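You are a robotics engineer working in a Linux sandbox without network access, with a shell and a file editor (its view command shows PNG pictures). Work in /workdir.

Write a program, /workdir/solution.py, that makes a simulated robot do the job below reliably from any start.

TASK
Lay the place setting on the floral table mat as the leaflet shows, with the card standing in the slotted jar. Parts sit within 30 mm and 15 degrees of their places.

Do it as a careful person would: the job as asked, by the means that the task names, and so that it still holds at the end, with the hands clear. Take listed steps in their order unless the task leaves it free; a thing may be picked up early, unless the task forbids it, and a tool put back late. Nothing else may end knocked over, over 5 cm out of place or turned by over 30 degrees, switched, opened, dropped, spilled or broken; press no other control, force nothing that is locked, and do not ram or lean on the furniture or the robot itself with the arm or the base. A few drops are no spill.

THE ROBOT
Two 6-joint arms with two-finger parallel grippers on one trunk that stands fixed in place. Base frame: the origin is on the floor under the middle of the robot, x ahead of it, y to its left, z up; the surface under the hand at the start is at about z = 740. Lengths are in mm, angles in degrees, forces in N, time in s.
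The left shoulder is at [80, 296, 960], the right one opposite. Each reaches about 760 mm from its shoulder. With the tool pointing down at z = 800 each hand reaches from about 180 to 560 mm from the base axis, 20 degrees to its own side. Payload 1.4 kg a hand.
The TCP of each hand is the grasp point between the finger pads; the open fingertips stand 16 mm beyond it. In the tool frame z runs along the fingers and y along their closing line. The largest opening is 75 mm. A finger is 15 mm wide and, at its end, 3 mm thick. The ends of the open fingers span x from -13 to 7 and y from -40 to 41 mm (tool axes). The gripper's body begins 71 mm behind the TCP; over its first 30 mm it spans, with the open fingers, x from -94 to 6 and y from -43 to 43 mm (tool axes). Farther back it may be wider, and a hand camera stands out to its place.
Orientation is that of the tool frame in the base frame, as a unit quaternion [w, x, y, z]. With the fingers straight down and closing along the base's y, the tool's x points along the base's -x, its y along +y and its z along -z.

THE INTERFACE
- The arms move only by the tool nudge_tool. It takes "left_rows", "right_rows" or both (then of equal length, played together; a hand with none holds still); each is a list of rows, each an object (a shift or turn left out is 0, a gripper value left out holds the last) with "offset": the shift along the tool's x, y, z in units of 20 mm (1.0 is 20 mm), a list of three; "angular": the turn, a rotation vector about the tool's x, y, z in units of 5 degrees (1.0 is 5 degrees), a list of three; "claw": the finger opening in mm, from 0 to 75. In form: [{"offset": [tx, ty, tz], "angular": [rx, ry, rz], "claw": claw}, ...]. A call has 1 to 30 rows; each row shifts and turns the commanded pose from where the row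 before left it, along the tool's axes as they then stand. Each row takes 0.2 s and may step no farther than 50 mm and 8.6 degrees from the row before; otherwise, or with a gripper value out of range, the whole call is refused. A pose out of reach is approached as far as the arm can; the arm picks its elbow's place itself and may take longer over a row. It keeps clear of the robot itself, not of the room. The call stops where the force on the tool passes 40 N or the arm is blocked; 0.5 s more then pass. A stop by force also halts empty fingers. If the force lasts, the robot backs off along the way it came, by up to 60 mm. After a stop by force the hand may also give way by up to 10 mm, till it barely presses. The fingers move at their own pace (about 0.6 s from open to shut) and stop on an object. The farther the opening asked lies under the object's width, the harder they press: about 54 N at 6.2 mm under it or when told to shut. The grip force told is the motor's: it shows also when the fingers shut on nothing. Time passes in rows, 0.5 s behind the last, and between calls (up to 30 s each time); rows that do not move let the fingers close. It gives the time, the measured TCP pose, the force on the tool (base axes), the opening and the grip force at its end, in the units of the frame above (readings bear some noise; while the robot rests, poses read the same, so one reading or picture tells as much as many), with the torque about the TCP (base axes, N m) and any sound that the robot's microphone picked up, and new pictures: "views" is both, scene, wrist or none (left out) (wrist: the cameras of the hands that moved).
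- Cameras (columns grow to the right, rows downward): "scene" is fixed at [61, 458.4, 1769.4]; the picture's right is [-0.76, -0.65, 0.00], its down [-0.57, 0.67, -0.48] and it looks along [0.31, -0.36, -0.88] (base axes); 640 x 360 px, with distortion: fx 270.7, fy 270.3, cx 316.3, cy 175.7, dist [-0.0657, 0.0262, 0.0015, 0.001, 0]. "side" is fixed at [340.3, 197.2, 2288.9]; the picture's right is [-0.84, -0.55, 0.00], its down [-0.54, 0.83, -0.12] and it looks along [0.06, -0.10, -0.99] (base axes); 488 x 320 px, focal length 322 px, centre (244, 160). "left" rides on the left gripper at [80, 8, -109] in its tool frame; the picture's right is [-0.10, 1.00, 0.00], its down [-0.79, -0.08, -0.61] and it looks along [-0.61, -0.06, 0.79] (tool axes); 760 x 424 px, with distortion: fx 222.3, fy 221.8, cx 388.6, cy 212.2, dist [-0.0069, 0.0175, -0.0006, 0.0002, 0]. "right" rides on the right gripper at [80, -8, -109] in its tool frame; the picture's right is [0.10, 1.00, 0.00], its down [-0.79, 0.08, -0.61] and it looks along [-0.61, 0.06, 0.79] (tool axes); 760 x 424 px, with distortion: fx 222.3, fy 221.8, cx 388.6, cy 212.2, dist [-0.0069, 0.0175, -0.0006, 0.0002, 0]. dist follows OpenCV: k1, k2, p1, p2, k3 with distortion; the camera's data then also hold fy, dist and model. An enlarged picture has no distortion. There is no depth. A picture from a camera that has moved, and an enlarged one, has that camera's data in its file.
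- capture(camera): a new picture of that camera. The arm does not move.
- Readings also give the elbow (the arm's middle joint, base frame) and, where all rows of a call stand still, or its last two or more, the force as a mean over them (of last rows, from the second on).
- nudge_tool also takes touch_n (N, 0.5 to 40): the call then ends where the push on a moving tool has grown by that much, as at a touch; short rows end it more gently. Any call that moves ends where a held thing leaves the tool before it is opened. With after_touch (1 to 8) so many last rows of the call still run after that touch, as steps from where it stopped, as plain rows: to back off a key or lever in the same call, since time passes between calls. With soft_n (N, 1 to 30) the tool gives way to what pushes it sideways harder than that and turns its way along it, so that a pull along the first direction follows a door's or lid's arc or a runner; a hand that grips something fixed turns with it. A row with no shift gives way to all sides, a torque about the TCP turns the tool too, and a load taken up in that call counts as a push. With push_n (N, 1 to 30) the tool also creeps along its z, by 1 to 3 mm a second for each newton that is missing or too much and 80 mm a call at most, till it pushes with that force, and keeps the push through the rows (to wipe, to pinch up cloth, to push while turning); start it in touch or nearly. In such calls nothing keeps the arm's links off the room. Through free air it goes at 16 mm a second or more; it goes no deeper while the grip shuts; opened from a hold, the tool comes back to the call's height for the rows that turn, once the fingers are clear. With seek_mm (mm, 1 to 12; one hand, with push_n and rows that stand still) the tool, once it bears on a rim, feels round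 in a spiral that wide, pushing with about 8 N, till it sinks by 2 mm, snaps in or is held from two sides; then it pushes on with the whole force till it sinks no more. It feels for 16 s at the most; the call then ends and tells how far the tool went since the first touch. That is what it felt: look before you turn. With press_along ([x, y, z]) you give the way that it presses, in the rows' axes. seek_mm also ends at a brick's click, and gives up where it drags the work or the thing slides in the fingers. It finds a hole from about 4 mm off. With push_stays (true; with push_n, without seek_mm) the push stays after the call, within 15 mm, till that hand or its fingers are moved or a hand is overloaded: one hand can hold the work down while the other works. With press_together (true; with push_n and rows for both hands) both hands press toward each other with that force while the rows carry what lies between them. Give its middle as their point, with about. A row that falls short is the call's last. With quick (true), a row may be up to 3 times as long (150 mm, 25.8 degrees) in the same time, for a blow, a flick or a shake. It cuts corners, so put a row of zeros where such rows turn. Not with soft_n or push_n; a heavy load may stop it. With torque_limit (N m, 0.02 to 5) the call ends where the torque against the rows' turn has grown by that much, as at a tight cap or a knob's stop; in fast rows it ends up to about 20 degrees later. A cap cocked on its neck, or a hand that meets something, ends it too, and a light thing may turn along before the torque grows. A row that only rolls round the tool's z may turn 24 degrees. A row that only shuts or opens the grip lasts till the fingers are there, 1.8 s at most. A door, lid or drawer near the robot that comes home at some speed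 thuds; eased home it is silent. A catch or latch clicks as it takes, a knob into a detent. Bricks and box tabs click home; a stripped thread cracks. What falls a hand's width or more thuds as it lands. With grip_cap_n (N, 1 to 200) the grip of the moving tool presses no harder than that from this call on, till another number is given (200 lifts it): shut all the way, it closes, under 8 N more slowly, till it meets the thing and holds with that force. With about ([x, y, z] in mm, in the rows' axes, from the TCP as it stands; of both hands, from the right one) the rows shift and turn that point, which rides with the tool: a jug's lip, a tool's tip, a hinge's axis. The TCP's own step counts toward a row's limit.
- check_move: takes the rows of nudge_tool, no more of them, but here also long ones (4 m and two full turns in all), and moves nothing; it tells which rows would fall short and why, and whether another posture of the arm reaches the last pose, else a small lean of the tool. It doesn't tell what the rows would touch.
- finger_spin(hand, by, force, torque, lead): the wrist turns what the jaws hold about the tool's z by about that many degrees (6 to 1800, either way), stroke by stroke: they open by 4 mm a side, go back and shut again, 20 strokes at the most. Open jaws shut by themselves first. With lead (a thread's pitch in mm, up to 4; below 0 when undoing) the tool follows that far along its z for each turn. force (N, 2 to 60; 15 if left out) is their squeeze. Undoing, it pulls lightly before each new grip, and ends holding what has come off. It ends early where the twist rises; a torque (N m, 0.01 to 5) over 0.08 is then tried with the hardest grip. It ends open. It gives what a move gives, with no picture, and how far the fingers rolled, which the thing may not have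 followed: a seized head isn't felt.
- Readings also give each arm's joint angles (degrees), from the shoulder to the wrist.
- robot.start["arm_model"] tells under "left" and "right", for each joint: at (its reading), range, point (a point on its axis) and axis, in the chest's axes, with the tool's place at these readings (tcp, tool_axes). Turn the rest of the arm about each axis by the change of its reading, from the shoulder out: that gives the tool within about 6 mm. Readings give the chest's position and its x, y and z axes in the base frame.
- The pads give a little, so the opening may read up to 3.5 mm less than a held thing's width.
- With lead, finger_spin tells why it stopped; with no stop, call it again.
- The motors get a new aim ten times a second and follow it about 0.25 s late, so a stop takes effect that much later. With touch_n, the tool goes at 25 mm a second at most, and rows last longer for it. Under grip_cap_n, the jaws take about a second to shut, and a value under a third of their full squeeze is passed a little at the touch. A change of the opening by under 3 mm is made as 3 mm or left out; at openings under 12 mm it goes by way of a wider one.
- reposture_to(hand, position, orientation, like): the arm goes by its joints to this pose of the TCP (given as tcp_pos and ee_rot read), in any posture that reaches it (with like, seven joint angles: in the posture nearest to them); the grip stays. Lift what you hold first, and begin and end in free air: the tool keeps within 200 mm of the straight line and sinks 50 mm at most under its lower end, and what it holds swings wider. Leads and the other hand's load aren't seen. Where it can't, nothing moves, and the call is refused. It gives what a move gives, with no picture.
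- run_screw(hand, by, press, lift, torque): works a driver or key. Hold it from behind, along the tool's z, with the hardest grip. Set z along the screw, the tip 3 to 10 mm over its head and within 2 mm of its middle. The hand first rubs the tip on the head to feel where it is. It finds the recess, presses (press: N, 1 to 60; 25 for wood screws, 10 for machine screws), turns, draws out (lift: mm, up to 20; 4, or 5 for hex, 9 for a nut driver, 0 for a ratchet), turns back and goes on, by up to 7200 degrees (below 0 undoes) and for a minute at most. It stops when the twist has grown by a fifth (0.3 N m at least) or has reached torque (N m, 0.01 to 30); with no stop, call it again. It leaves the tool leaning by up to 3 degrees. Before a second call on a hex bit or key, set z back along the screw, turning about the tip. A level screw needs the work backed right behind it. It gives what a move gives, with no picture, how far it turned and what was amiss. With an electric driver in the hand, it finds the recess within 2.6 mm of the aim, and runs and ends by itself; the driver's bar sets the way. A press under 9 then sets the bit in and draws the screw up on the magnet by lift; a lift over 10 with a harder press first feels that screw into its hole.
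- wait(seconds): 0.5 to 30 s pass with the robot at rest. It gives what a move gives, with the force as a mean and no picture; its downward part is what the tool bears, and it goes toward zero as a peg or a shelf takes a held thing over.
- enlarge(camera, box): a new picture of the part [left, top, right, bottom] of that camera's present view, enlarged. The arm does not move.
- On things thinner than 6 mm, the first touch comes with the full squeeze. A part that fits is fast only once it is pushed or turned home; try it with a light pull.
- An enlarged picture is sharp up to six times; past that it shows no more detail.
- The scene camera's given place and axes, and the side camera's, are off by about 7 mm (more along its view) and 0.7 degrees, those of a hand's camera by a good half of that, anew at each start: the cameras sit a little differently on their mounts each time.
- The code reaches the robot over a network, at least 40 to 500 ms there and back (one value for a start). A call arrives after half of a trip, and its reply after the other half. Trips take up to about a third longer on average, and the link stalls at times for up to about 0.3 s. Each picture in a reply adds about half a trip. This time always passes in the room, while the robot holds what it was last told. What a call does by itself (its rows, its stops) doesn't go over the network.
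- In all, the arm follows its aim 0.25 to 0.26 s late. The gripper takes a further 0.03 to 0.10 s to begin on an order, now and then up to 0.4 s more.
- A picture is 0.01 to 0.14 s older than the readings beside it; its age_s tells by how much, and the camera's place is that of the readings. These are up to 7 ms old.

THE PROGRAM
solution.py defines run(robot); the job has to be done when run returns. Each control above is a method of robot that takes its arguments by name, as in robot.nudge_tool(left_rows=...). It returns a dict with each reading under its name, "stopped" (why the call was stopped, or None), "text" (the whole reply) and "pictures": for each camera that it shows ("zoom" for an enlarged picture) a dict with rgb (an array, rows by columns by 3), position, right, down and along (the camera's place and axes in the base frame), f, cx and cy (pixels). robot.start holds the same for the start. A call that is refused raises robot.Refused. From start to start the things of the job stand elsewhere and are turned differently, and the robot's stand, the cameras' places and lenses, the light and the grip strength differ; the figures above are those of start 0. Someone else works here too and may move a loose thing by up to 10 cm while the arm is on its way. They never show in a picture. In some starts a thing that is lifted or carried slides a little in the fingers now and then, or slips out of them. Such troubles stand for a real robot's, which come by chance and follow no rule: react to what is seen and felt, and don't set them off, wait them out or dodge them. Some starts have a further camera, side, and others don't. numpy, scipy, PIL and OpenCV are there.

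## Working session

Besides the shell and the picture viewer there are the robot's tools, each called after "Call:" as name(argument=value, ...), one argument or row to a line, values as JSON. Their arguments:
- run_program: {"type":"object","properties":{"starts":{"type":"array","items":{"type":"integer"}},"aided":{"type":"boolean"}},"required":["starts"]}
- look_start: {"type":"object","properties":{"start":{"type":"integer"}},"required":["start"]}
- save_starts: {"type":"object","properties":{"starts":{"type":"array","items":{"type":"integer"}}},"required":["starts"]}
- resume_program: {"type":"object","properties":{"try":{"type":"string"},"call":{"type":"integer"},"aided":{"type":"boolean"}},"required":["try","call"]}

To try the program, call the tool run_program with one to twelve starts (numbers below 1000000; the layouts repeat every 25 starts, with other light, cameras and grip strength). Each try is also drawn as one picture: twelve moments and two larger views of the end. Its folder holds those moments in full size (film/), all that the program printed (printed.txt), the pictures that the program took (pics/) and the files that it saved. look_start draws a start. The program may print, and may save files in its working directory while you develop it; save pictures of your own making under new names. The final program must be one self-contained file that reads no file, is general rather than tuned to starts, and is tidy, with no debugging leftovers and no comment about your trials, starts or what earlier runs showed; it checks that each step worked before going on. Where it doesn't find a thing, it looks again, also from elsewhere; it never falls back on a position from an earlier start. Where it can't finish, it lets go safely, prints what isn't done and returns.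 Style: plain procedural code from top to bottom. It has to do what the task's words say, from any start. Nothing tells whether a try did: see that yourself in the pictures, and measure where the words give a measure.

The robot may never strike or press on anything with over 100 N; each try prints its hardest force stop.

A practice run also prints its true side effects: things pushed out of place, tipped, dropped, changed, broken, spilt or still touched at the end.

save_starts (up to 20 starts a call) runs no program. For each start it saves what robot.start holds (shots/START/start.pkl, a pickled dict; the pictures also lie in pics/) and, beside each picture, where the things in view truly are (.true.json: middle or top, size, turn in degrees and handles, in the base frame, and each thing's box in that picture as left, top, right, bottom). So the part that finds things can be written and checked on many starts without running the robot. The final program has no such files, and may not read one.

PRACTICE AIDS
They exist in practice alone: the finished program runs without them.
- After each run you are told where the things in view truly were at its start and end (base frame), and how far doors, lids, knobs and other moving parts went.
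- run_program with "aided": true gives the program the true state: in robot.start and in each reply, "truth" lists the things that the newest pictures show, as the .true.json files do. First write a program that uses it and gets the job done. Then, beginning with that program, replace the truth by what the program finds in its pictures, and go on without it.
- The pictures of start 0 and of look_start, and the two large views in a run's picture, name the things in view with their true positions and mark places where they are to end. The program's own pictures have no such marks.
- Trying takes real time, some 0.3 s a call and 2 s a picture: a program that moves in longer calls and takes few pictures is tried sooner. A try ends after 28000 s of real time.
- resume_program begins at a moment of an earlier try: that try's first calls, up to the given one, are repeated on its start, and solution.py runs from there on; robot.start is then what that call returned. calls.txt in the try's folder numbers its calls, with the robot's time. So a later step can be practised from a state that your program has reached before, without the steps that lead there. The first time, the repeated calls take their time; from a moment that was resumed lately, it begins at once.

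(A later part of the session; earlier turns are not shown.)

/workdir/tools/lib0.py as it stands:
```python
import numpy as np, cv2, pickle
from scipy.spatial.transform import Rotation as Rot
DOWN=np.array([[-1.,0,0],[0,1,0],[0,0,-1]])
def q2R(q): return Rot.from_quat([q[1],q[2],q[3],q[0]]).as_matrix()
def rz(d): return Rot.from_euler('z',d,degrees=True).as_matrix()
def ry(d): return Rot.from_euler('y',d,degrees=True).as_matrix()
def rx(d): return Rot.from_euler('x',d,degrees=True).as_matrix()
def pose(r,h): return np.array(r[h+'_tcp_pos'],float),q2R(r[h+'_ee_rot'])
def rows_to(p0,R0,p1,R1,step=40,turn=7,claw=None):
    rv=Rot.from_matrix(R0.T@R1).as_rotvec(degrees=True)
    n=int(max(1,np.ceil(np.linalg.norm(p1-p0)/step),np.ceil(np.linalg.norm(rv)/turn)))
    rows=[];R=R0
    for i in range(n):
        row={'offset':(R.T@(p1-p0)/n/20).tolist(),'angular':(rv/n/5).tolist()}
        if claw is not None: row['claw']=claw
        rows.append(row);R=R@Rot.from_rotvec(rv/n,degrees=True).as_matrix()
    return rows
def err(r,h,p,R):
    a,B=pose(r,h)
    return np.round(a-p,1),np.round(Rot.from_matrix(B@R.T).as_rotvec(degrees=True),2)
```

View /workdir/view/plan.png

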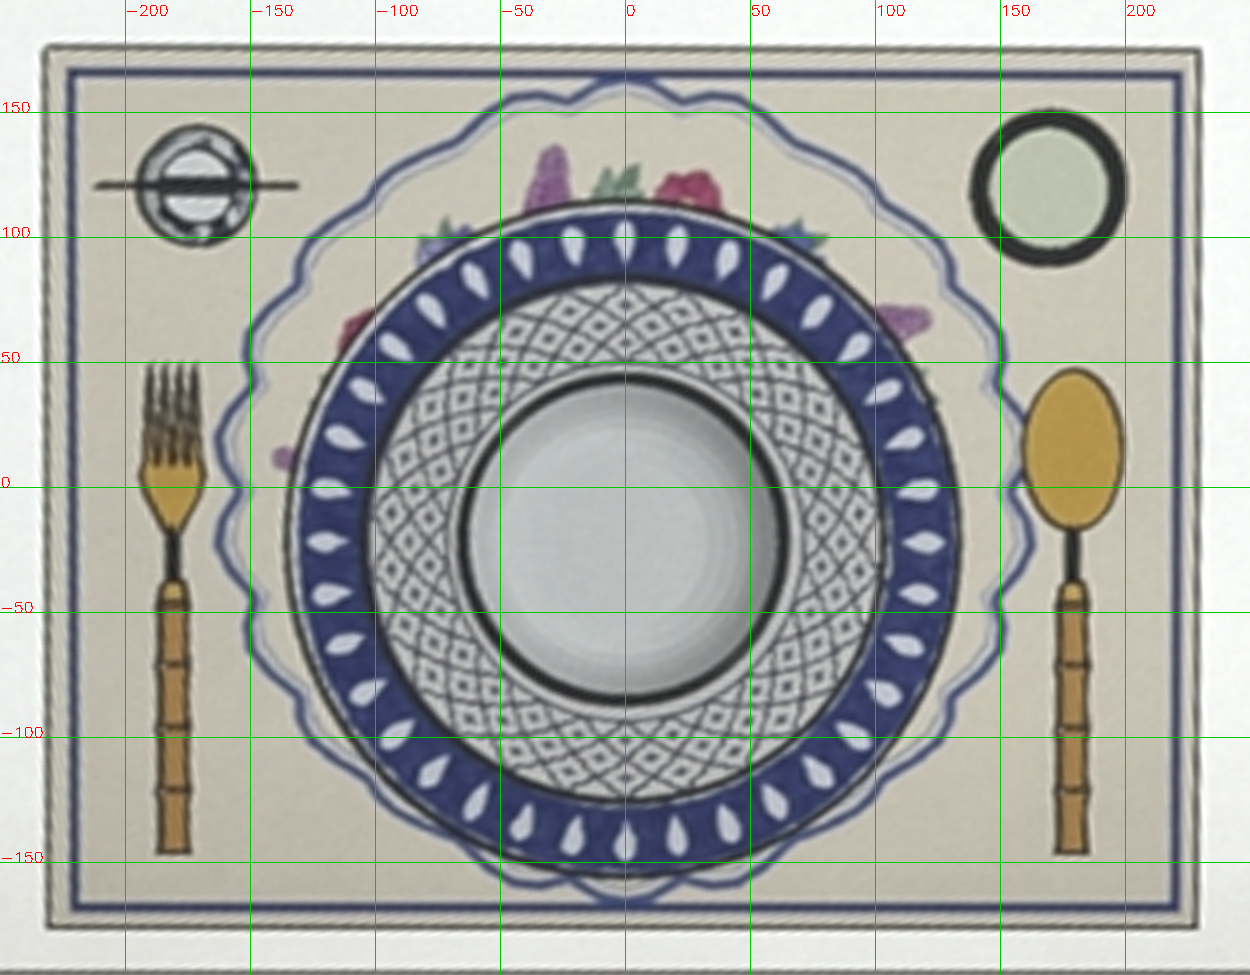

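```bash
cd /workdir; cat >> tools/lib0.py <<'E'
def axrot(a,deg):
    t=np.radians(deg);K=np.array([[0,-a[2],a[1]],[a[2],0,-a[0]],[-a[1],a[0],0]])
    return np.eye(3)+np.sin(t)*K+(1-np.cos(t))*K@K
class Arm:
    def __init__(s,start,h):
        m=start['arm_model'][h];k=[0,1,3,4,5,6]
        s.at=np.array(m['at'])[k];s.rng=np.array(m['range'])[k]
        c=np.array([0,0,960.])
        s.pt=np.array(m['point'])[k]+c;s.ax=np.array(m['axis'])[k];s.ax/=np.linalg.norm(s.ax,axis=1)[:,None]
        s.tcp=np.array(m['tcp'])+c;s.R=Rot.from_matrix(np.array(m['tool_axes']).T).as_matrix()
    def fk(s,q):
        R=np.eye(3);t=np.zeros(3);P=[];A=[]
        for i in range(6):
            P.append(R@s.pt[i]+t);A.append(R@s.ax[i])
            Q=axrot(s.ax[i],q[i]-s.at[i])
            t=t+R@(s.pt[i]-Q@s.pt[i]);R=R@Q
        return R@s.tcp+t,R@s.R,np.array(P),np.array(A)
    def ik(s,p,R,q=None,it=60):
        q=np.array(s.at if q is None else q,float)
        for _ in range(it):
            a,B,P,A=s.fk(q)
            e=np.r_[p-a,200*Rot.from_matrix(R@B.T).as_rotvec()]
            if np.linalg.norm(e)<0.05:break
            J=np.vstack([np.cross(A,a-P).T,200*A.T])
            d=np.degrees(np.linalg.solve(J.T@J+100*np.eye(6),J.T@e))
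            d*=min(1,20/np.abs(d).max())
            q=np.clip(q+d,s.rng[:,0],s.rng[:,1])
        return q,np.linalg.norm(e)
def joints(r,h): return np.array(r[h+'_joint angles'])[[0,1,3,4,5,6]]
def project(c,P):
    d=np.asarray(P,float)-c['position'];z=d@c['along']
    x=d@c['right']/z;y=d@c['down']/z
    if 'dist' in c:
        k1,k2,p1,p2,k3=c['dist'];r2=x*x+y*y;g=1+k1*r2+k2*r2**2+k3*r2**3
        x,y=x*g+2*p1*x*y+p2*(r2+2*x*x),y*g+p1*(r2+2*y*y)+2*p2*x*y
    return np.stack([c['cx']+c['f']*x,c['cy']+c.get('fy',c['f'])*y],-1)
E
cat tools/lib0.py > solution.py; cat >> solution.py <<'E'
def run(robot):
    r=robot.start
    T={t['name']:t for t in r['truth']}
    mat=np.array(T['floral table mat']['centre'])
    arms={h:Arm(r,h) for h in ('left','right')}
    cmd={h:pose(r,h) for h in ('left','right')}
    log=[]
    def go(h,p,R,**k):
        nonlocal r
        p=np.array(p,float)
        rows=rows_to(*cmd[h],p,R)
        for i in range(0,len(rows),30):
            r=robot.nudge_tool(**{h+'_rows':rows[i:i+30]},**(k if i+30>=len(rows) else {}))
        cmd[h]=(p,R)
        print(h,p,err(r,h,p,R),r['stopped'],r[h+'_force'],r[h+'_joint angles'],r['clock'],'reach' in r['text'])
        if 'reach' in r['text'] or r['stopped']: cmd[h]=pose(r,h)
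        return r
    rng=np.random.default_rng(1)
    park={'left':[300,480,1000],'right':[300,-480,1000]}
    for h in park: go(h,park[h],rz(35 if h=='left' else -35)@DOWN)
    for h in park:
        n=0;q=joints(r,h);sg=1 if h=='left' else -1
        while n<24:
            p=mat+[rng.uniform(-100,130),sg*rng.uniform(-80,250),rng.uniform(130,260)]
            az=np.degrees(np.arctan2(p[1]-300*sg,p[0]-60))
            R=rz(az)@ry(-rng.uniform(-10,45))@rx(rng.uniform(-40,40))@rz(rng.uniform(-80,80))@DOWN
            q1,e=arms[h].ik(p,R,q)
            if e>0.5 or np.min(np.minimum(q1-arms[h].rng[:,0],arms[h].rng[:,1]-q1))<5: continue
            cp=p+R@[80,8*sg,-109];al=R@[-.61,0,.79];dn=R@[-.79,0,-.61]
            d=mat-cp;d/=np.linalg.norm(d)
            if d@al<0.75 or d@dn>-0.15 or d@dn<-0.5: continue
            go(h,p,R);q=q1;n+=1
            robot.wait(seconds=0.5)
            c=robot.capture(camera=h)
            log.append((h,p,R,c))
        go(h,park[h],rz(35*sg)@DOWN)
    pickle.dump((robot.start,log),open('log.pkl','wb'))
E
```

```text
(no output)
```

Call:
run_program(
  starts=[5,2,7],
  aided=true,
)

```text
start 5: the program ran to its end; ended at 182 s after 148 calls; force stops 0; side effects: none; picture: runs/007_start5/film.png
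truly, at the start (base frame, mm): blue-rimmed plate middle [328.0, 353.0, 780.0], turned -96.0 degrees; small lattice plate middle [257.0, -419.0, 780.0], turned -65.0 degrees; blue floral bowl middle [513.0, -355.0, 774.0], turned 161.0 degrees; bamboo fork middle [518.0, 399.0, 764.0], turned 180.0 degrees; bamboo spoon middle [655.0, 314.0, 746.0], turned 170.0 degrees; green glass middle [692.0, -477.0, 790.0], turned 62.0 degrees; slotted jar middle [527.0, 229.0, 761.0], turned -111.0 degrees; green-edged card middle [607.0, 208.0, 774.0], turned -75.0 degrees; plate riser middle [328.0, 353.0, 755.0], turned -96.0 degrees; cutlery rest middle [545.0, 396.0, 749.0], turned -90.0 degrees; floral table mat middle [366.0, -50.0, 742.0], turned -90.0 degrees; card block middle [607.0, 208.0, 750.0], turned -75.0 degrees; place setting leaflet middle [721.0, -89.0, 873.0], turned -89.0 degrees
truly, at the end (base frame, mm): blue-rimmed plate middle [328.0, 353.0, 780.0], turned -96.0 degrees; small lattice plate middle [257.0, -419.0, 780.0], turned -65.0 degrees; blue floral bowl middle [513.0, -355.0, 774.0], turned 161.0 degrees; bamboo fork middle [518.0, 399.0, 764.0], turned 180.0 degrees; bamboo spoon middle [655.0, 314.0, 746.0], turned 170.0 degrees; green glass middle [692.0, -477.0, 790.0], turned 62.0 degrees; slotted jar middle [527.0, 229.0, 761.0], turned -111.0 degrees; green-edged card middle [607.0, 208.0, 774.0], turned -75.0 degrees; plate riser middle [257.0, -419.0, 755.0], turned -65.0 degrees; cutlery rest middle [545.0, 396.0, 749.0], turned -90.0 degrees
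9  884.72967295] (array([ 0.6, -0. ,  2.2]), array([0.21, 0.23, 0.09])) None [-0.8, 1.1, 0.7] [27.0, -2.0, 0.0, 129.5, 36.9, 64.7, -86.1] 135.3 False
right [375.40940244 -67.87912223 947.33546565] (array([-1.1, -1.1,  1.3]), array([0.39, 0.3 , 0.22])) None [-2.6, -3.7, -0.3] [48.3, 32.0, 0.0, 74.9, 69.7, 121.6, 9.8] 139.7 False
right [322.05597735 -67.21186552 996.42092419] (array([ 2.6,  0. , -0.3]), array([ 0.26, -0.24, -0.38])) None [-0.6, -0.7, -1.3] [52.7, 19.5, 0.0, 80.6, 73.3, 108.5, -23.3] 142.7 False
right [ 296.56838241 -129.44587449  918.55730641] (array([-0.3,  1. ,  0.1]), array([-0.04,  0.08,  0.32])) None [1.7, 1.1, 0.7] [34.5, -3.2, 0.0, 121.7, 42.0, 81.3, -23.9] 145.5 False
right [365.50385411 -60.20400787 916.62180612] (array([0.6, 0. , 1.3]), array([-0.07, -0.2 ,  0.13])) None [0.3, -0.6, 0.0] [16.0, 18.4, 0.0, 118.0, 15.8, 40.3, 41.9] 149.9 False
right [342.75846112 -75.18414481 975.13469674] (array([-0.5,  0.4,  0.9]), array([ 0.35,  0.16, -0.36])) None [0.9, 0.4, 0.1] [28.1, 24.7, 0.0, 77.7, 73.6, 69.6, 10.4] 153.1 False
right [334.42944208 -97.78474972 893.84484154] (array([ 1.7, -0.3,  2.7]), array([ 0.2 , -0.3 , -0.25])) None [-1.4, -1.5, 1.1] [28.7, 29.7, 0.0, 87.8, 72.1, 61.3, -67.4] 157.1 False
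right [ 371.98890886 -197.16415449  984.14445011] (array([ 0. ,  0.4, -1.2]), array([0.09, 0.37, 0.29])) None [0.3, 0.6, 0.9] [14.5, 9.8, 0.0, 92.5, 67.8, 72.1, -44.9] 160.1 False
right [ 390.98364264 -176.11249457  947.65234855] (array([ 0.6, -1.3,  0.4]), array([ 0.55, -0.13,  0.09])) None [-1.3, -0.9, -0.4] [20.2, 31.9, 0.0, 71.4, 82.6, 79.9, -40.8] 162.5 False
right [ 298.62623779 -166.37534264  978.47721178] (array([1.7, 0.8, 0.8]), array([-0.19, -0.11,  0.05])) None [1.4, 1.0, 0.7] [18.4, 5.6, 0.0, 99.7, 81.0, 57.7, -88.4] 165.9 False
right [ 369.54969093 -275.01811731  881.26038108] (array([-1.4, -1.3,  2. ]), array([-0.39,  0.14,  0.38])) None [-2.3, 1.0, -0.1] [-7.4, 21.9, 0.0, 103.4, 65.6, 53.9, -81.6] 168.7 False
right [275.61207117  -5.69264881 939.44128575] (array([ 1.7, -0.9,  2.3]), array([0.43, 0.45, 0.1 ])) None [-0.7, -3.3, -0.4] [64.2, 27.8, 0.0, 81.5, 69.8, 107.0, -27.8] 172.3 False
right [366.81343359  14.40091907 903.81233229] (array([-0.8,  1.8,  2.7]), array([-0.  ,  0.14,  0.47])) None [1.3, 1.5, 0.7] [46.2, 43.5, 0.0, 60.1, 74.4, 103.5, 59.9] 177.3 False
right [ 300. -480. 1000.] (array([ 1. , -0.1,  1.5]), array([-0.4 , -0.12, -0.28])) None [-1.0, 1.3, 0.1] [-36.4, 16.1, 0.0, 81.2, 82.4, 90.3, -1.1] 181.7 False

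start 2: the program ran to its end; ended at 200 s after 148 calls; force stops 0; side effects: none; picture: runs/007_start2/film.png
truly, at the start (base frame, mm): blue-rimmed plate middle [266.0, 363.0, 780.0], turned -87.0 degrees; small lattice plate middle [310.0, -322.0, 780.0], turned -72.0 degrees; blue floral bowl middle [588.0, -337.0, 774.0], turned -107.0 degrees; bamboo fork middle [522.0, 501.0, 764.0], turned 180.0 degrees; bamboo spoon middle [642.0, 466.0, 746.0], turned -175.0 degrees; green glass middle [498.0, -540.0, 790.0], turned -154.0 degrees; slotted jar middle [485.0, 354.0, 761.0], turned -58.0 degrees; green-edged card middle [571.0, 299.0, 774.0], turned -97.0 degrees; plate riser middle [310.0, -322.0, 755.0], turned -72.0 degrees; card block middle [571.0, 299.0, 750.0], turned -97.0 degrees; cutlery rest middle [549.0, 498.0, 749.0], turned -90.0 degrees; floral table mat middle [366.0, 0.0, 742.0], turned -90.0 degrees; place setting leaflet middle [698.0, 16.0, 873.0], turned -87.0 degrees
truly, at the end (base frame, mm): blue-rimmed plate middle [266.0, 363.0, 780.0], turned -87.0 degrees; small lattice plate middle [310.0, -322.0, 780.0], turned -72.0 degrees; blue floral bowl middle [588.0, -337.0, 774.0], turned -107.0 degrees; bamboo fork middle [522.0, 501.0, 764.0], turned 180.0 degrees; bamboo spoon middle [642.0, 466.0, 746.0], turned -175.0 degrees; green glass middle [498.0, -540.0, 790.0], turned -154.0 degrees; slotted jar middle [485.0, 354.0, 761.0], turned -58.0 degrees; green-edged card middle [571.0, 299.0, 774.0], turned -97.0 degrees; plate riser middle [310.0, -322.0, 755.0], turned -72.0 degrees; cutlery rest middle [549.0, 498.0, 749.0], turned -90.0 degrees; card block middle [571.0, 299.0, 750.0],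 turned -97.0 degrees
979 884.72967295] (array([-0.9, -0. ,  0.8]), array([0.12, 0.08, 0.06])) None [-2.0, -1.4, -0.6] [35.0, 4.1, 0.0, 123.7, 36.2, 65.1, -85.1] 149.8 False
right [375.40940244 -17.87912223 947.33546565] (array([-0.2, -2. ,  2. ]), array([0.22, 0.08, 0.27])) None [-1.4, -3.4, -0.8] [52.9, 40.0, 0.0, 61.8, 74.2, 121.8, 8.6] 154.5 False
right [322.05597735 -17.21186552 996.42092419] (array([ 1.7,  0.2, -0.9]), array([-0.11, -0.1 , -0.22])) None [1.7, 4.1, 1.6] [57.4, 28.1, 0.0, 68.4, 76.9, 108.5, -24.3] 157.8 False
right [296.56838241 -79.44587449 918.55730641] (array([ 1.6, -0.4, -0.6]), array([-0.07,  0.45,  0.56])) None [2.6, 2.4, 0.2] [41.2, 4.1, 0.0, 114.5, 42.1, 80.7, -24.6] 160.9 False
right [ 365.45178338 -212.68769489  980.63789201] (array([-1.2,  2.2, -2.7]), array([0.43, 0.47, 0.6 ])) None [0.6, 1.0, -1.0] [25.4, -17.4, 0.0, 128.0, 29.2, 99.7, -29.7] 164.1 False
right [365.50385411 -10.20400787 916.62180612] (array([ 1.2, -2.7,  2.5]), array([ 0.17, -0.46,  0.21])) None [0.4, -0.4, 0.9] [22.8, 23.7, 0.0, 110.4, 16.6, 40.9, 43.6] 169.0 False
right [342.75846112 -25.18414481 975.13469674] (array([-1.5, -1.3,  0.6]), array([ 0.61, -0.18,  0.15])) None [0.4, 0.4, -0.4] [34.6, 32.2, 0.0, 66.5, 76.8, 69.6, 10.7] 172.4 False
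right [334.42944208 -47.78474972 893.84484154] (array([ 0.8, -0.1,  1.3]), array([ 0.03,  0.08, -0.38])) None [-2.4, -0.9, -0.1] [35.6, 37.1, 0.0, 76.5, 76.1, 61.2, -66.5] 176.7 False
right [ 371.98890886 -147.16415449  984.14445011] (array([1.9, 4. , 1. ]), array([-0.08,  0.3 ,  0.37])) None [2.5, 0.8, 1.1] [23.1, 14.7, 0.0, 86.1, 69.2, 72.4, -44.3] 179.9 False
right [ 369.54969093 -225.01811731  881.26038108] (array([ 1.9, -1.4,  2.9]), array([-0.34, -0.17,  0.1 ])) None [1.6, 0.2, 0.5] [1.8, 23.6, 0.0, 100.8, 65.7, 53.7, -80.8] 182.9 False
right [275.61207117  44.30735119 939.44128575] (array([-2.2, -2.5,  1.8]), array([0.2 , 0.15, 0.42])) None [-0.9, -3.8, -2.0] [68.0, 37.1, 0.0, 67.2, 74.7, 107.3, -28.6] 186.9 False
right [334.92584032 -74.61259096 953.56861477] (array([ 0.7,  1.1, -1.8]), array([-0.08,  0.31,  0.57])) None [0.3, 1.8, 0.5] [52.4, 8.6, 0.0, 106.4, 43.3, 118.2, -2.5] 190.6 False
right [ 391.14448187 -137.33135473  886.94960675] (array([-1. , -0.2,  1.2]), array([-0.13, -0.12, -0.1 ])) None [-3.3, -0.3, -0.3] [15.7, 37.0, 0.0, 80.4, 73.5, 53.4, -64.4] 194.6 False
right [ 300. -480. 1000.] (array([1.6, 2.2, 0.1]), array([-0.07, -0.22,  0.7 ])) None [-2.3, 0.4, -0.3] [-36.1, 15.9, 0.0, 81.8, 82.1, 89.9, -1.8] 200.0 False

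start 7: the program ran to its end; ended at 200 s after 148 calls; force stops 0; side effects: none; picture: runs/007_start7/film.png
truly, at the start (base frame, mm): blue-rimmed plate middle [292.0, 428.0, 780.0], turned -88.0 degrees; small lattice plate middle [241.0, -366.0, 780.0], turned -68.0 degrees; blue floral bowl middle [512.0, -352.0, 774.0], turned -98.0 degrees; bamboo fork middle [570.0, 475.0, 764.0], turned -176.0 degrees; bamboo spoon middle [687.0, 341.0, 746.0], turned -6.0 degrees; green glass middle [640.0, -409.0, 790.0], turned 176.0 degrees; slotted jar middle [481.0, 295.0, 761.0], turned 115.0 degrees; green-edged card middle [604.0, 254.0, 774.0], turned -110.0 degrees; plate riser middle [241.0, -366.0, 755.0], turned -68.0 degrees; plate riser middle [292.0, 428.0, 755.0], turned -88.0 degrees; floral table mat middle [366.0, 0.0, 742.0], turned -90.0 degrees; card block middle [604.0, 254.0, 750.0], turned -110.0 degrees; cutlery rest middle [549.0, 456.0, 749.0], turned -104.0 degrees
truly, at the end (base frame, mm): blue-rimmed plate middle [292.0, 428.0, 780.0], turned -88.0 degrees; small lattice plate middle [241.0, -366.0, 780.0], turned -68.0 degrees; blue floral bowl middle [512.0, -352.0, 774.0], turned -98.0 degrees; bamboo fork middle [570.0, 475.0, 764.0], turned -176.0 degrees; bamboo spoon middle [687.0, 341.0, 746.0], turned -6.0 degrees; green glass middle [640.0, -409.0, 790.0], turned 176.0 degrees; slotted jar middle [481.0, 295.0, 761.0], turned 115.0 degrees; green-edged card middle [604.0, 254.0, 774.0], turned -110.0 degrees; plate riser middle [241.0, -366.0, 755.0], turned -68.0 degrees; cutlery rest middle [549.0, 456.0, 749.0], turned -104.0 degrees
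-84.08726979 884.72967295] (array([-0.6,  0.2,  1.6]), array([0.02, 0.09, 0.23])) None [0.2, 0.2, 1.3] [35.0, 4.2, 0.0, 123.5, 36.4, 65.0, -85.3] 149.5 False
right [375.40940244 -17.87912223 947.33546565] (array([-1.3, -1.3,  1.5]), array([0.08, 0.42, 0.3 ])) None [-1.2, -4.8, -0.2] [53.0, 40.1, 0.0, 61.7, 74.4, 121.6, 8.6] 154.1 False
right [322.05597735 -17.21186552 996.42092419] (array([ 1.2,  0.4, -0.6]), array([ 0.13, -0.04, -0.18])) None [-0.6, -2.6, -1.2] [57.5, 27.8, 0.0, 68.8, 76.6, 108.4, -24.4] 157.6 False
right [296.56838241 -79.44587449 918.55730641] (array([-0.5,  0.6,  0.7]), array([-0.14,  0.43,  0.29])) None [-0.7, 0.7, 1.3] [41.7, 3.8, 0.0, 114.5, 42.4, 81.1, -23.8] 160.6 False
right [ 365.45178338 -212.68769489  980.63789201] (array([0.6, 1.8, 0.6]), array([0.52, 0.48, 0.36])) None [-0.9, 0.3, 0.2] [25.1, -17.0, 0.0, 127.0, 29.9, 99.6, -29.7] 163.8 False
right [365.50385411 -10.20400787 916.62180612] (array([ 1.4, -1.3,  2.1]), array([ 0.15, -0.51, -0.2 ])) None [0.5, -0.3, 0.9] [23.0, 23.5, 0.0, 110.9, 15.6, 41.2, 44.5] 168.7 False
right [342.75846112 -25.18414481 975.13469674] (array([-2.1, -0.4,  1.4]), array([0.56, 0.06, 0.08])) None [-1.4, -1.1, -1.0] [34.6, 32.3, 0.0, 66.3, 77.0, 69.4, 10.8] 172.1 False
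right [334.42944208 -47.78474972 893.84484154] (array([ 1.7, -0.6,  1.8]), array([-0.05, -0.15, -0.06])) None [3.5, 1.6, -0.3] [35.6, 37.1, 0.0, 76.3, 76.3, 61.4, -66.8] 176.5 False
right [ 371.98890886 -147.16415449  984.14445011] (array([-0.3,  2. , -1.1]), array([0.15, 0.13, 0.57])) None [2.1, 0.3, 0.2] [22.9, 13.7, 0.0, 87.8, 68.1, 72.2, -44.6] 179.8 False
right [ 369.54969093 -225.01811731  881.26038108] (array([1.9, 0. , 2.4]), array([-0.2 , -0.54,  0.14])) None [0.3, 0.3, 0.8] [2.0, 23.2, 0.0, 101.3, 65.1, 53.6, -80.6] 182.7 False
right [275.61207117  44.30735119 939.44128575] (array([-1.3, -0.2,  1.4]), array([0.36, 0.16, 0.45])) None [-1.1, -5.1, -1.0] [68.0, 37.7, 0.0, 66.2, 75.0, 107.3, -28.6] 186.7 False
right [334.92584032 -74.61259096 953.56861477] (array([-1.1,  1.2,  0.3]), array([-0.06,  0.47,  0.69])) None [0.9, 2.4, 0.1] [52.6, 8.3, 0.0, 106.1, 43.9, 118.0, -2.4] 190.3 False
right [ 391.14448187 -137.33135473  886.94960675] (array([-1.9,  0.2,  1.3]), array([-0.16, -0.07,  0.09])) None [-3.0, 0.2, -0.5] [15.8, 37.0, 0.0, 80.4, 73.6, 53.3, -64.5] 194.3 False
right [ 300. -480. 1000.] (array([2.2, 0.2, 1.2]), array([-0.11,  0.03,  0.56])) None [-0.9, 0.9, -2.4] [-36.2, 16.4, 0.0, 80.9, 82.6, 90.1, -1.8] 199.8 False
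```

```bash
cd /workdir; ls runs/007_start5 | head; python3 -c "
import pickle,cv2,numpy as np
s,log=pickle.load(open('runs/007_start5/log.pkl','rb'))
im=[l[3]['pictures'][l[0]]['rgb'][:,:,::-1] for l in log[::8]]
cv2.imwrite('view/a.png',np.vstack([np.hstack(im[i:i+2]) for i in (0,2,4)]))
print(log[0][3].keys())
"
```

```text
calls.txt
film
film.png
log.pkl
pics
printed.txt
solution.py
dict_keys(['stopped', 'text', 'taken', 'truth', 'pictures'])
```

View /workdir/view/a.png

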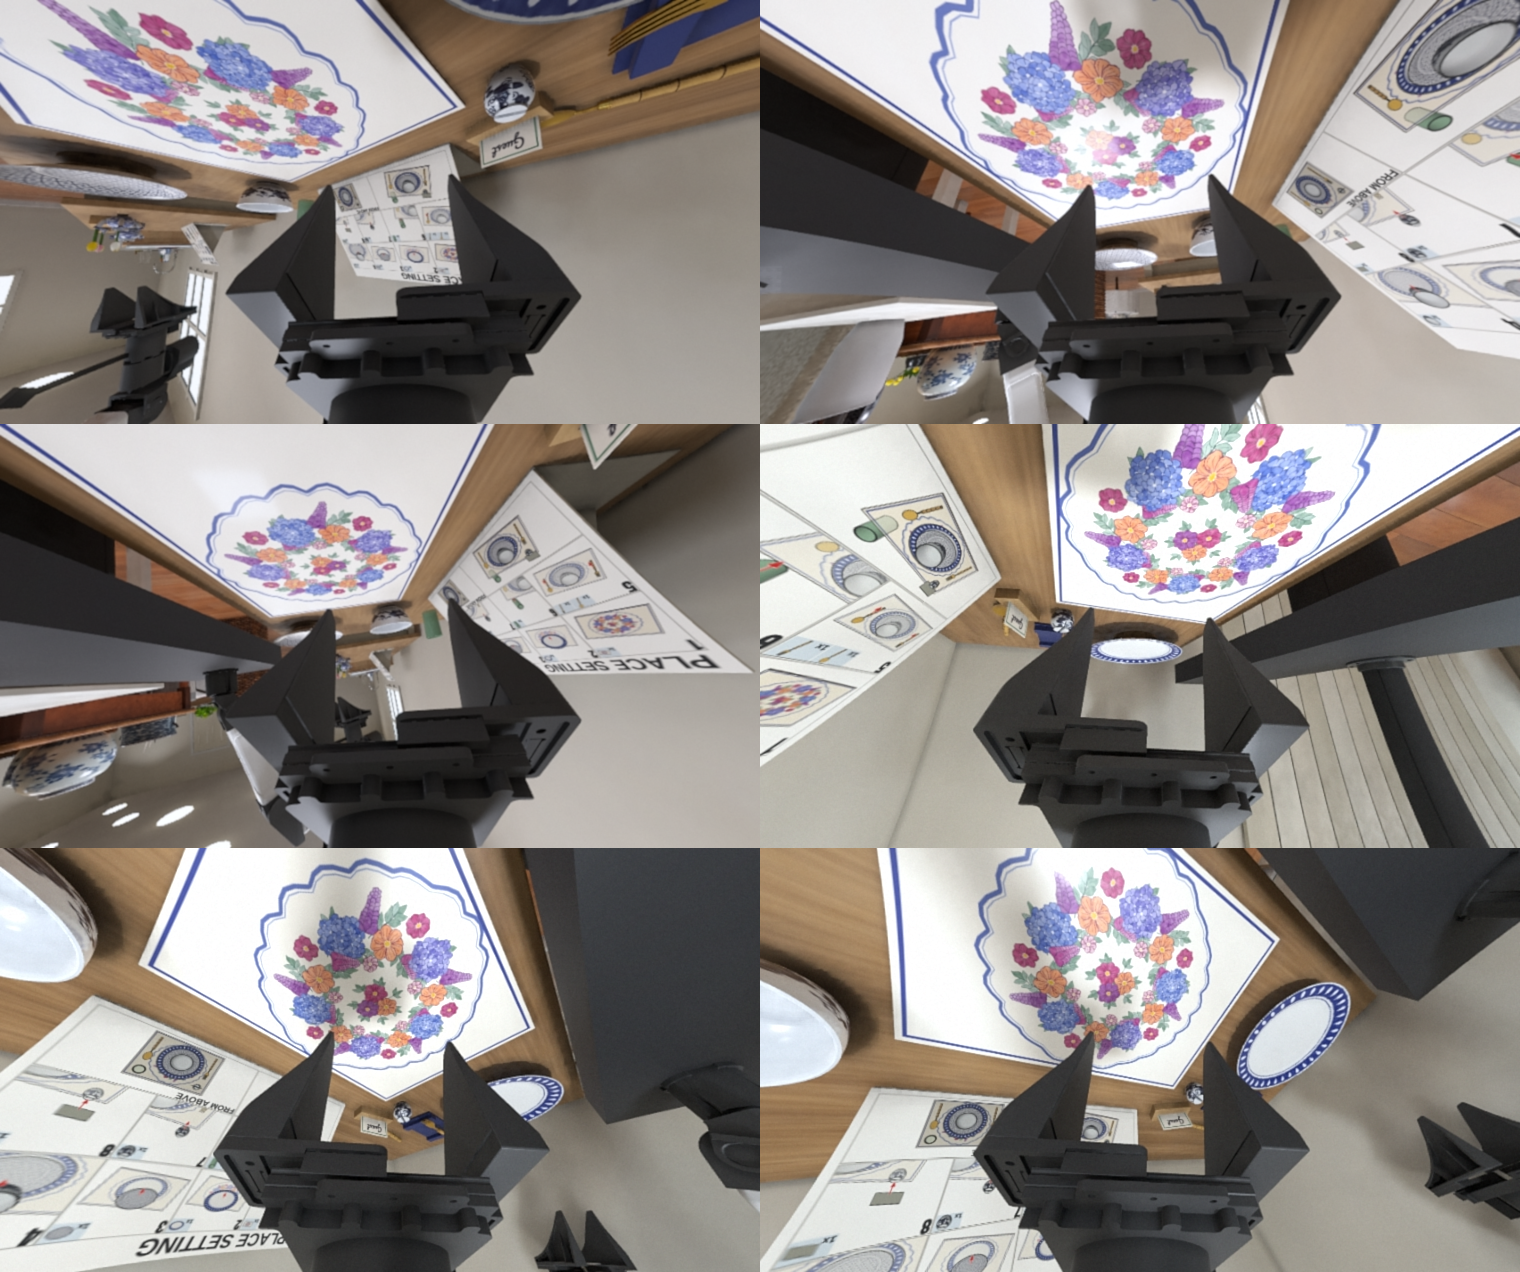

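```bash
cd /workdir; cat > tools/tmpl.py <<'E'
import sys;sys.path.insert(0,'tools')
from lib0 import *
def top(c,x0,x1,y0,y1,z,s=1.0):
    X,Y=np.meshgrid(np.arange(x1,x0,-s),np.arange(y1,y0,-s),indexing='ij')
    P=np.stack([X,Y,np.full_like(X,z)],-1).astype(float)
    uv=project(c,P).astype(np.float32)
    uv[((P-c['position'])@c['along'])<20]=-1
    return cv2.remap(c['rgb'],uv[...,0],uv[...,1],cv2.INTER_LINEAR)
if __name__=='__main__':
    s,log=pickle.load(open('runs/007_start5/log.pkl','rb'))
    im=[top(l[3]['pictures'][l[0]],130.,600,-340.,240,745,1.5)[:,:,::-1] for l in log[::3]]
    cv2.imwrite('view/a.png',np.vstack([np.hstack(im[i:i+4]) for i in (0,4,8,12)]))
    print(log[0][3]['taken'],log[0][3]['text'])
E
python3 tools/tmpl.py
```

```text
 taken
```

View /workdir/view/a.png

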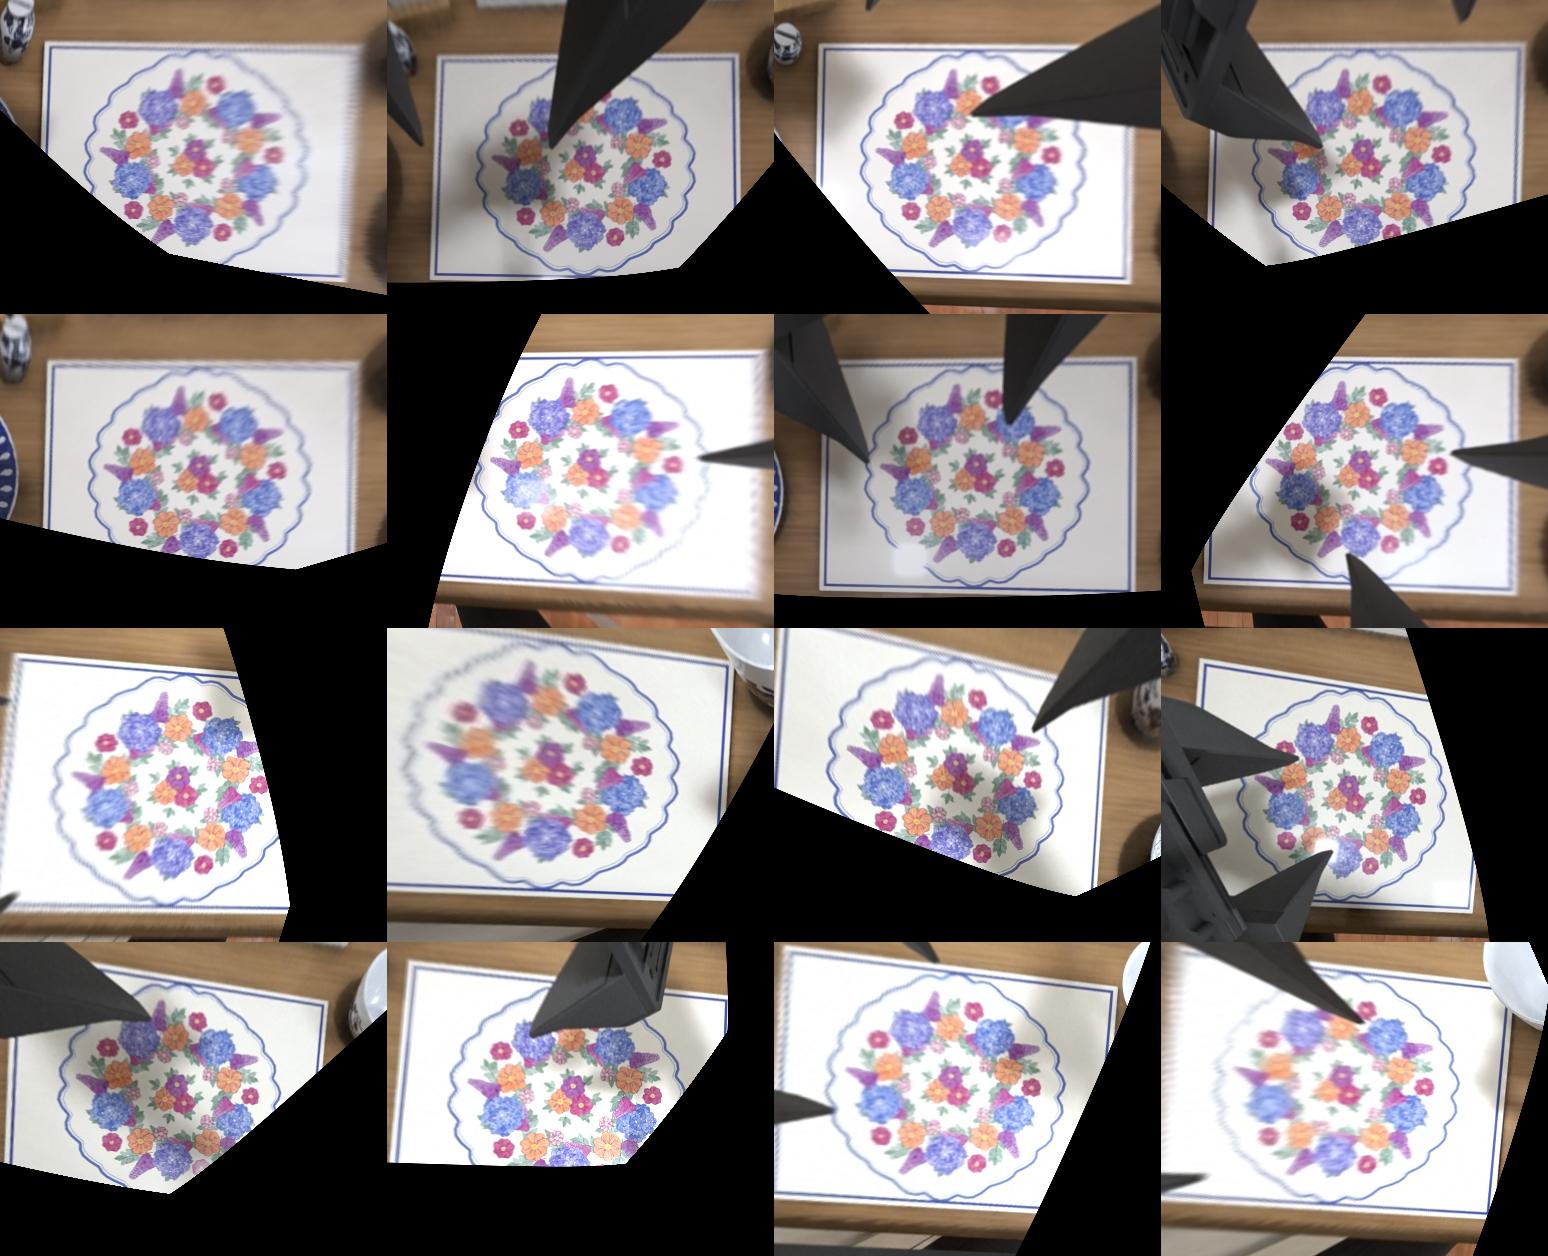

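```bash
cd /workdir; cat > tools/tmpl2.py <<'E'
import sys;sys.path.insert(0,'tools')
from lib0 import *
from tmpl import top
from scipy.optimize import least_squares
from scipy.ndimage import map_coordinates
s,log=pickle.load(open('runs/007_start5/log.pkl','rb'))
c=log[18][3]['pictures']['left']
mat=np.array([366,-50,745.])
def adj(c,x):
    Q=Rot.from_rotvec(x[3:6],degrees=True).as_matrix()
    d=dict(c);d['position']=c['position']+x[:3]
    for k in('right','down','along'):d[k]=Q@c[k]
    return d
def border(a,b):
    P=[];N=[]
    for t in np.linspace(-.95,.95,40):
        P+=[[a,t*b],[-a,t*b],[t*a,b],[t*a,-b]];N+=[[1,0],[-1,0],[0,1],[0,-1]]
    P=np.array(P,float);N=np.array(N,float)
    return np.c_[P,np.zeros(len(P))],np.c_[N,np.zeros(len(P))]
def unproj(c,uv,z):
    K=np.array([[c['f'],0,c['cx']],[0,c.get('fy',c['f']),c['cy']],[0,0,1]])
    xy=cv2.undistortPoints(np.asarray(uv,float).reshape(-1,1,2),K,np.array(c.get('dist',[0.]*5),float)).reshape(-1,2)
    d=xy[:,:1]*c['right']+xy[:,1:]*c['down']+c['along']
    return c['position']+d*((z-c['position'][2])/d[:,2])[:,None]
P,N=border(166.8,221);P+=mat
img=c['rgb'].astype(float);f=img[...,2]-img[...,0]
for w in (12,6,4,4):
    t=np.arange(-w,w+.1,.25)
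    uv=project(c,P[:,None]+N[:,None]*t[None,:,None])
    v=map_coordinates(f,[uv[...,1],uv[...,0]],order=1)
    ok=v.max(1)>25
    wv=np.clip(v-v.max(1,keepdims=True)*.5,0,None);tt=(wv*t).sum(1)/(wv.sum(1)+1e-9)
    U=project(c,P+N*tt[:,None])[ok]
    r=least_squares(lambda x:((unproj(adj(c,x),U,745)-P[ok])*N[ok]).sum(1),np.zeros(6),loss='soft_l1',f_scale=.5)
    c=adj(c,r.x);print(ok.sum(),r.x.round(2),np.median(np.abs(r.fun)))
T=top(c,366-190.,366+190,-50-245.,-50+245,745,.5)
cv2.imwrite('view/tmpl.png',T[:,:,::-1])
E
python3 tools/tmpl2.py
```

```text
61 [-2.139e+01 -2.977e+01 -2.470e+00  5.880e+00 -4.430e+00 -1.000e-02] 0.2542115359502475
61 [12.8   6.51  5.72 -1.23  1.88  0.45] 0.05219457211612166
63 [ 3.22  6.03 -0.13 -0.9   0.51  0.14] 0.05124586562325817
77 [ 4.17  1.88  1.26 -0.33  0.63  0.08] 0.06743893884166141
```

View /workdir/view/tmpl.png

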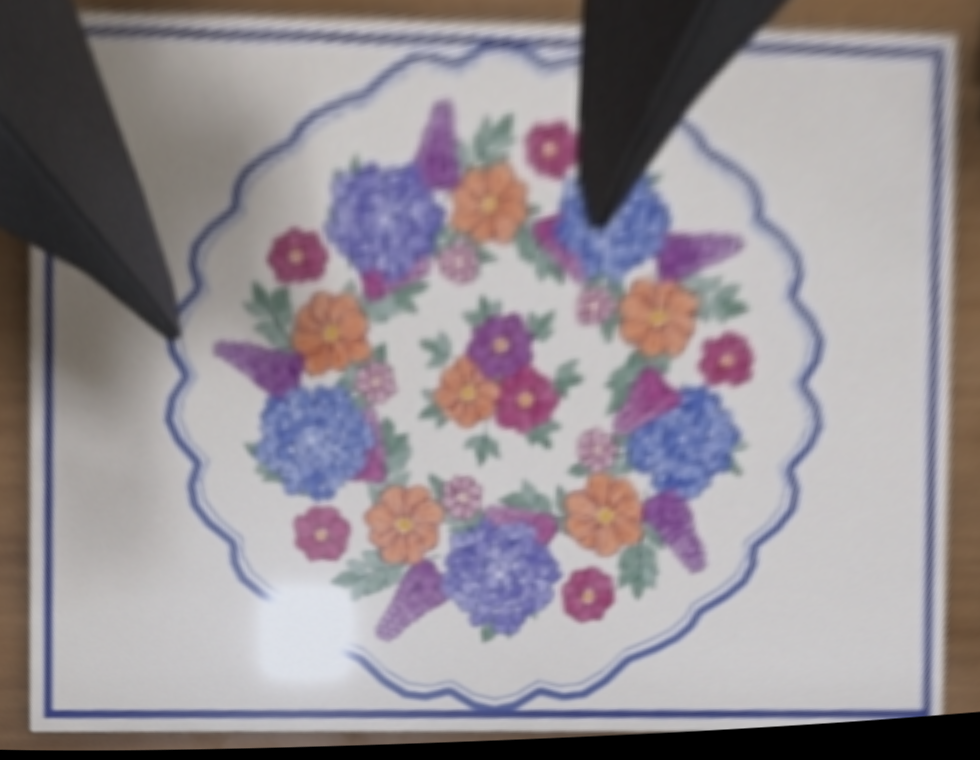

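```bash
cd /workdir; cat > tools/matfit.py <<'E'
import sys;sys.path.insert(0,'tools')
from lib0 import *
from tmpl import top
from scipy.optimize import least_squares
from scipy.ndimage import map_coordinates
def adj(c,x):
    Q=Rot.from_rotvec(x[3:6],degrees=True).as_matrix()
    d=dict(c);d['position']=c['position']+x[:3]
    for k in('right','down','along'):d[k]=Q@c[k]
    return d
def border(a,b):
    P=[];N=[]
    for t in np.linspace(-.95,.95,40):
        P+=[[a,t*b],[-a,t*b],[t*a,b],[t*a,-b]];N+=[[1,0],[-1,0],[0,1],[0,-1]]
    P=np.array(P,float);N=np.array(N,float)
    return np.c_[P,np.zeros(len(P))],np.c_[N,np.zeros(len(P))]
def unproj(c,uv,z):
    K=np.array([[c['f'],0,c['cx']],[0,c.get('fy',c['f']),c['cy']],[0,0,1]])
    xy=cv2.undistortPoints(np.asarray(uv,float).reshape(-1,1,2),K,np.array(c.get('dist',[0.]*5),float)).reshape(-1,2)
    d=xy[:,:1]*c['right']+xy[:,1:]*c['down']+c['along']
    return c['position']+d*((z-c['position'][2])/d[:,2])[:,None]
def ridge_pts(c,P,N,w):
    f=c['rgb'][...,0].astype(float)
    t=np.arange(-w-5,w+5.1,.25)
    uv=project(c,P[:,None]+N[:,None]*t[None,:,None])
    v=map_coordinates(f,[uv[...,1],uv[...,0]],order=1)
    v=np.minimum(v[:,:-40],v[:,40:])-v[:,20:-20];t=t[20:-20]
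    ok=v.max(1)>25
    wv=np.clip(v-v.max(1,keepdims=True)*.5,0,None);tt=(wv*t).sum(1)/(wv.sum(1)+1e-9)
    return ok,project(c,P+N*tt[:,None])
if __name__=='__main__':
    s,log=pickle.load(open('runs/007_start5/log.pkl','rb'))
    c=log[18][3]['pictures']['left']
    mat=np.array([366,-50,745.])
    P,N=border(166.8,221);P+=mat
    for w in (12,6,4,4):
        ok,U=ridge_pts(c,P,N,w);U=U[ok]
        r=least_squares(lambda x:((unproj(adj(c,x),U,745)-P[ok])*N[ok]).sum(1),np.zeros(6),loss='soft_l1',f_scale=.5)
        c=adj(c,r.x);print(ok.sum(),r.x.round(2),np.median(np.abs(r.fun)))
    T=top(c,366-190.,366+190,-50-245.,-50+245,745,1.)
    cv2.imwrite('view/tmpl.png',T[:,:,::-1])
    g=T[...,0].astype(int);print(g[190+100,5:32],g[190+100,-32:],g[-30:,330],g[5:30,130])
    sift=cv2.SIFT_create(contrastThreshold=.02);kT,dT=sift.detectAndCompute(cv2.cvtColor(T,cv2.COLOR_RGB2GRAY),None)
    out={}
    for st in (5,2,7):
        s,log=pickle.load(open(f'runs/007_start{st}/log.pkl','rb'))
        mat=np.array([t for t in s['truth'] if t['name']=='floral table mat'][0]['centre']);mat[2]=745
        P,N=border(166.8,221);P+=mat
        L=[]
        for h,p,R,cap in log:
            c0=c=cap['pictures'][h]
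            for it in range(2):
                I=top(c,mat[0]-240,mat[0]+240,mat[1]-295,mat[1]+295,745,1.)
                k,d=sift.detectAndCompute(cv2.cvtColor(I,cv2.COLOR_RGB2GRAY),None)
                m=[a for a,b in cv2.BFMatcher().knnMatch(d,dT,2) if a.distance<.8*b.distance]
                A=np.array([k[a.queryIdx].pt for a in m]);B=np.array([kT[a.trainIdx].pt for a in m])
                H,inl=cv2.findHomography(A,B,cv2.RANSAC,2.);inl=inl.ravel()>0
                W=np.c_[mat[0]+190-B[inl,1],mat[1]+245-B[inl,0],np.full(inl.sum(),745.)]
                V=project(c,np.c_[mat[0]+240-A[inl,1],mat[1]+295-A[inl,0],np.full(inl.sum(),745.)])
                r=least_squares(lambda x:(project(adj(c,x),W)-V).ravel(),np.zeros(6),loss='soft_l1',f_scale=.5)
                c=adj(c,r.x)
            for w in (5,3):
                ok,U=ridge_pts(c,P,N,w);U=U[ok]
                r=least_squares(lambda x:np.r_[(project(adj(c,x),W)-V).ravel()*.5,((unproj(adj(c,x),U,745)-P[ok])*N[ok]).sum(1)],np.zeros(6),loss='soft_l1',f_scale=.3)
                c=adj(c,r.x)
            M=lambda c:np.c_[c['right'],c['down'],c['along']]
            L.append((h,p,R,c0['position'],Rot.from_matrix(M(c0)).as_matrix(),c['position'],Rot.from_matrix(M(c)).as_matrix()))
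            if len(L)%6==0:print(st,h,inl.sum(),ok.sum(),np.median(np.abs(r.fun)).round(2),(c['position']-c0['position']).round(1),Rot.from_matrix(M(c)@M(c0).T).as_rotvec(degrees=True).round(2))
        s.pop('pictures');out[st]=(s,L)
    pickle.dump(out,open('view/calib.pkl','wb'))
E
python3 tools/matfit.py
```

```text
95 [-4.1  -1.66 -2.53  1.62 -1.59  0.7 ] 0.18574347629453314
134 [ 5.91 -4.57  2.91  0.6   0.85  0.32] 0.1967706247610863
134 [ 0.19 -0.12  0.09  0.02  0.03 -0.  ] 0.18600135652266658
134 [-0.  0. -0. -0. -0.  0.] 0.18514263238625972
[108 107 106 105 104 101  99  96  97 111 144 173 186 189 188 185 168 125
  81  70  91 131 168 185 187 186 186] [199 200 199 197 187 168 138 117  99 121 145 173 191 197 193 186 164 143
 125 115 113 113 116 116 117 117 117 116 116 117 117 117] [195 195 195 185 144  86  61  76 124 170 188 191 191 191 178 128  15   0
   0   0   0   0   0   0   0   0   0   0   0   0] [109 108 106 104 103 101 106 115 124 144 164 174 179 182 168 153 137 120
 105 119 134 150 167 183 186]
5 left 333 82 0.07 [-2.4 -3.8  2.8] [ 0.82 -1.    1.61]
5 left 325 96 0.09 [-1.4 -6.7 -1.6] [ 0.97 -1.88  1.09]
5 left 452 107 0.07 [-0.7 -5.3  3.6] [ 1.68 -0.81  1.62]
5 left 346 59 0.08 [-5.8 -2.4  4.4] [0.8  0.03 1.6 ]
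5 right 337 86 0.1 [-0.3 -2.5 -8.9] [-3.22 -0.95  3.24]
5 right 293 89 0.1 [13.8  2.8  5.1] [-3.72 -0.95  4.3 ]
5 right 261 82 0.1 [17.4  0.3  3.2] [-1.9  -0.67  5.11]
5 right 185 92 0.13 [ -2.3 -11.3  -0.5] [-4.3   1.11  5.28]
2 left 293 108 0.08 [ 1.3 -3.3  5.1] [ 0.51  1.11 -0.54]
2 left 359 97 0.09 [ 0.4 -0.1  0.5] [ 1.11  0.26 -0.38]
2 left 463 99 0.07 [0.4 0.3 4.2] [ 0.53  0.38 -0.26]
2 left 400 92 0.08 [0.5 0.8 2.7] [ 0.67  0.19 -0.47]
2 right 186 98 0.13 [ 4.4 -5.3 10. ] [-2.46  1.15  0.43]
2 right 231 63 0.11 [ 7.  -8.4  3.9] [-2.72  0.52  0.21]
2 right 294 117 0.1 [ 3.  -6.6  6.2] [-2.87  0.5   0.43]
2 right 190 58 0.1 [ 7.7 -7.4  6.8] [-2.11  0.87  0.88]
7 left 339 108 0.07 [-5.3 -3.6  2.8] [-0.04 -1.15  0.37]
7 left 322 100 0.09 [-9.1 -4.7 -5. ] [-0.77 -1.1   0.44]
7 left 441 110 0.07 [-6.8 -2.6  0.2] [-0.27 -1.25  0.53]
7 left 391 111 0.07 [-7.9 -3.1 -0.8] [-0.29 -1.27  0.28]
7 right 331 101 0.09 [-6.9 -3.   2.5] [ 1.97 -4.49 -0.97]
7 right 258 77 0.09 [-5.4  2.  11.4] [ 2.82 -3.52 -0.65]
7 right 292 110 0.1 [-12.5  -2.1  -3.9] [ 2.27 -4.02 -1.02]
7 right 240 63 0.08 [-2.2 -3.1 -1.4] [ 1.36 -4.65 -0.88]/workdir/tools/tmpl.py:6: RuntimeWarning: overflow encountered in cast
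  uv=project(c,P).astype(np.float32)
```

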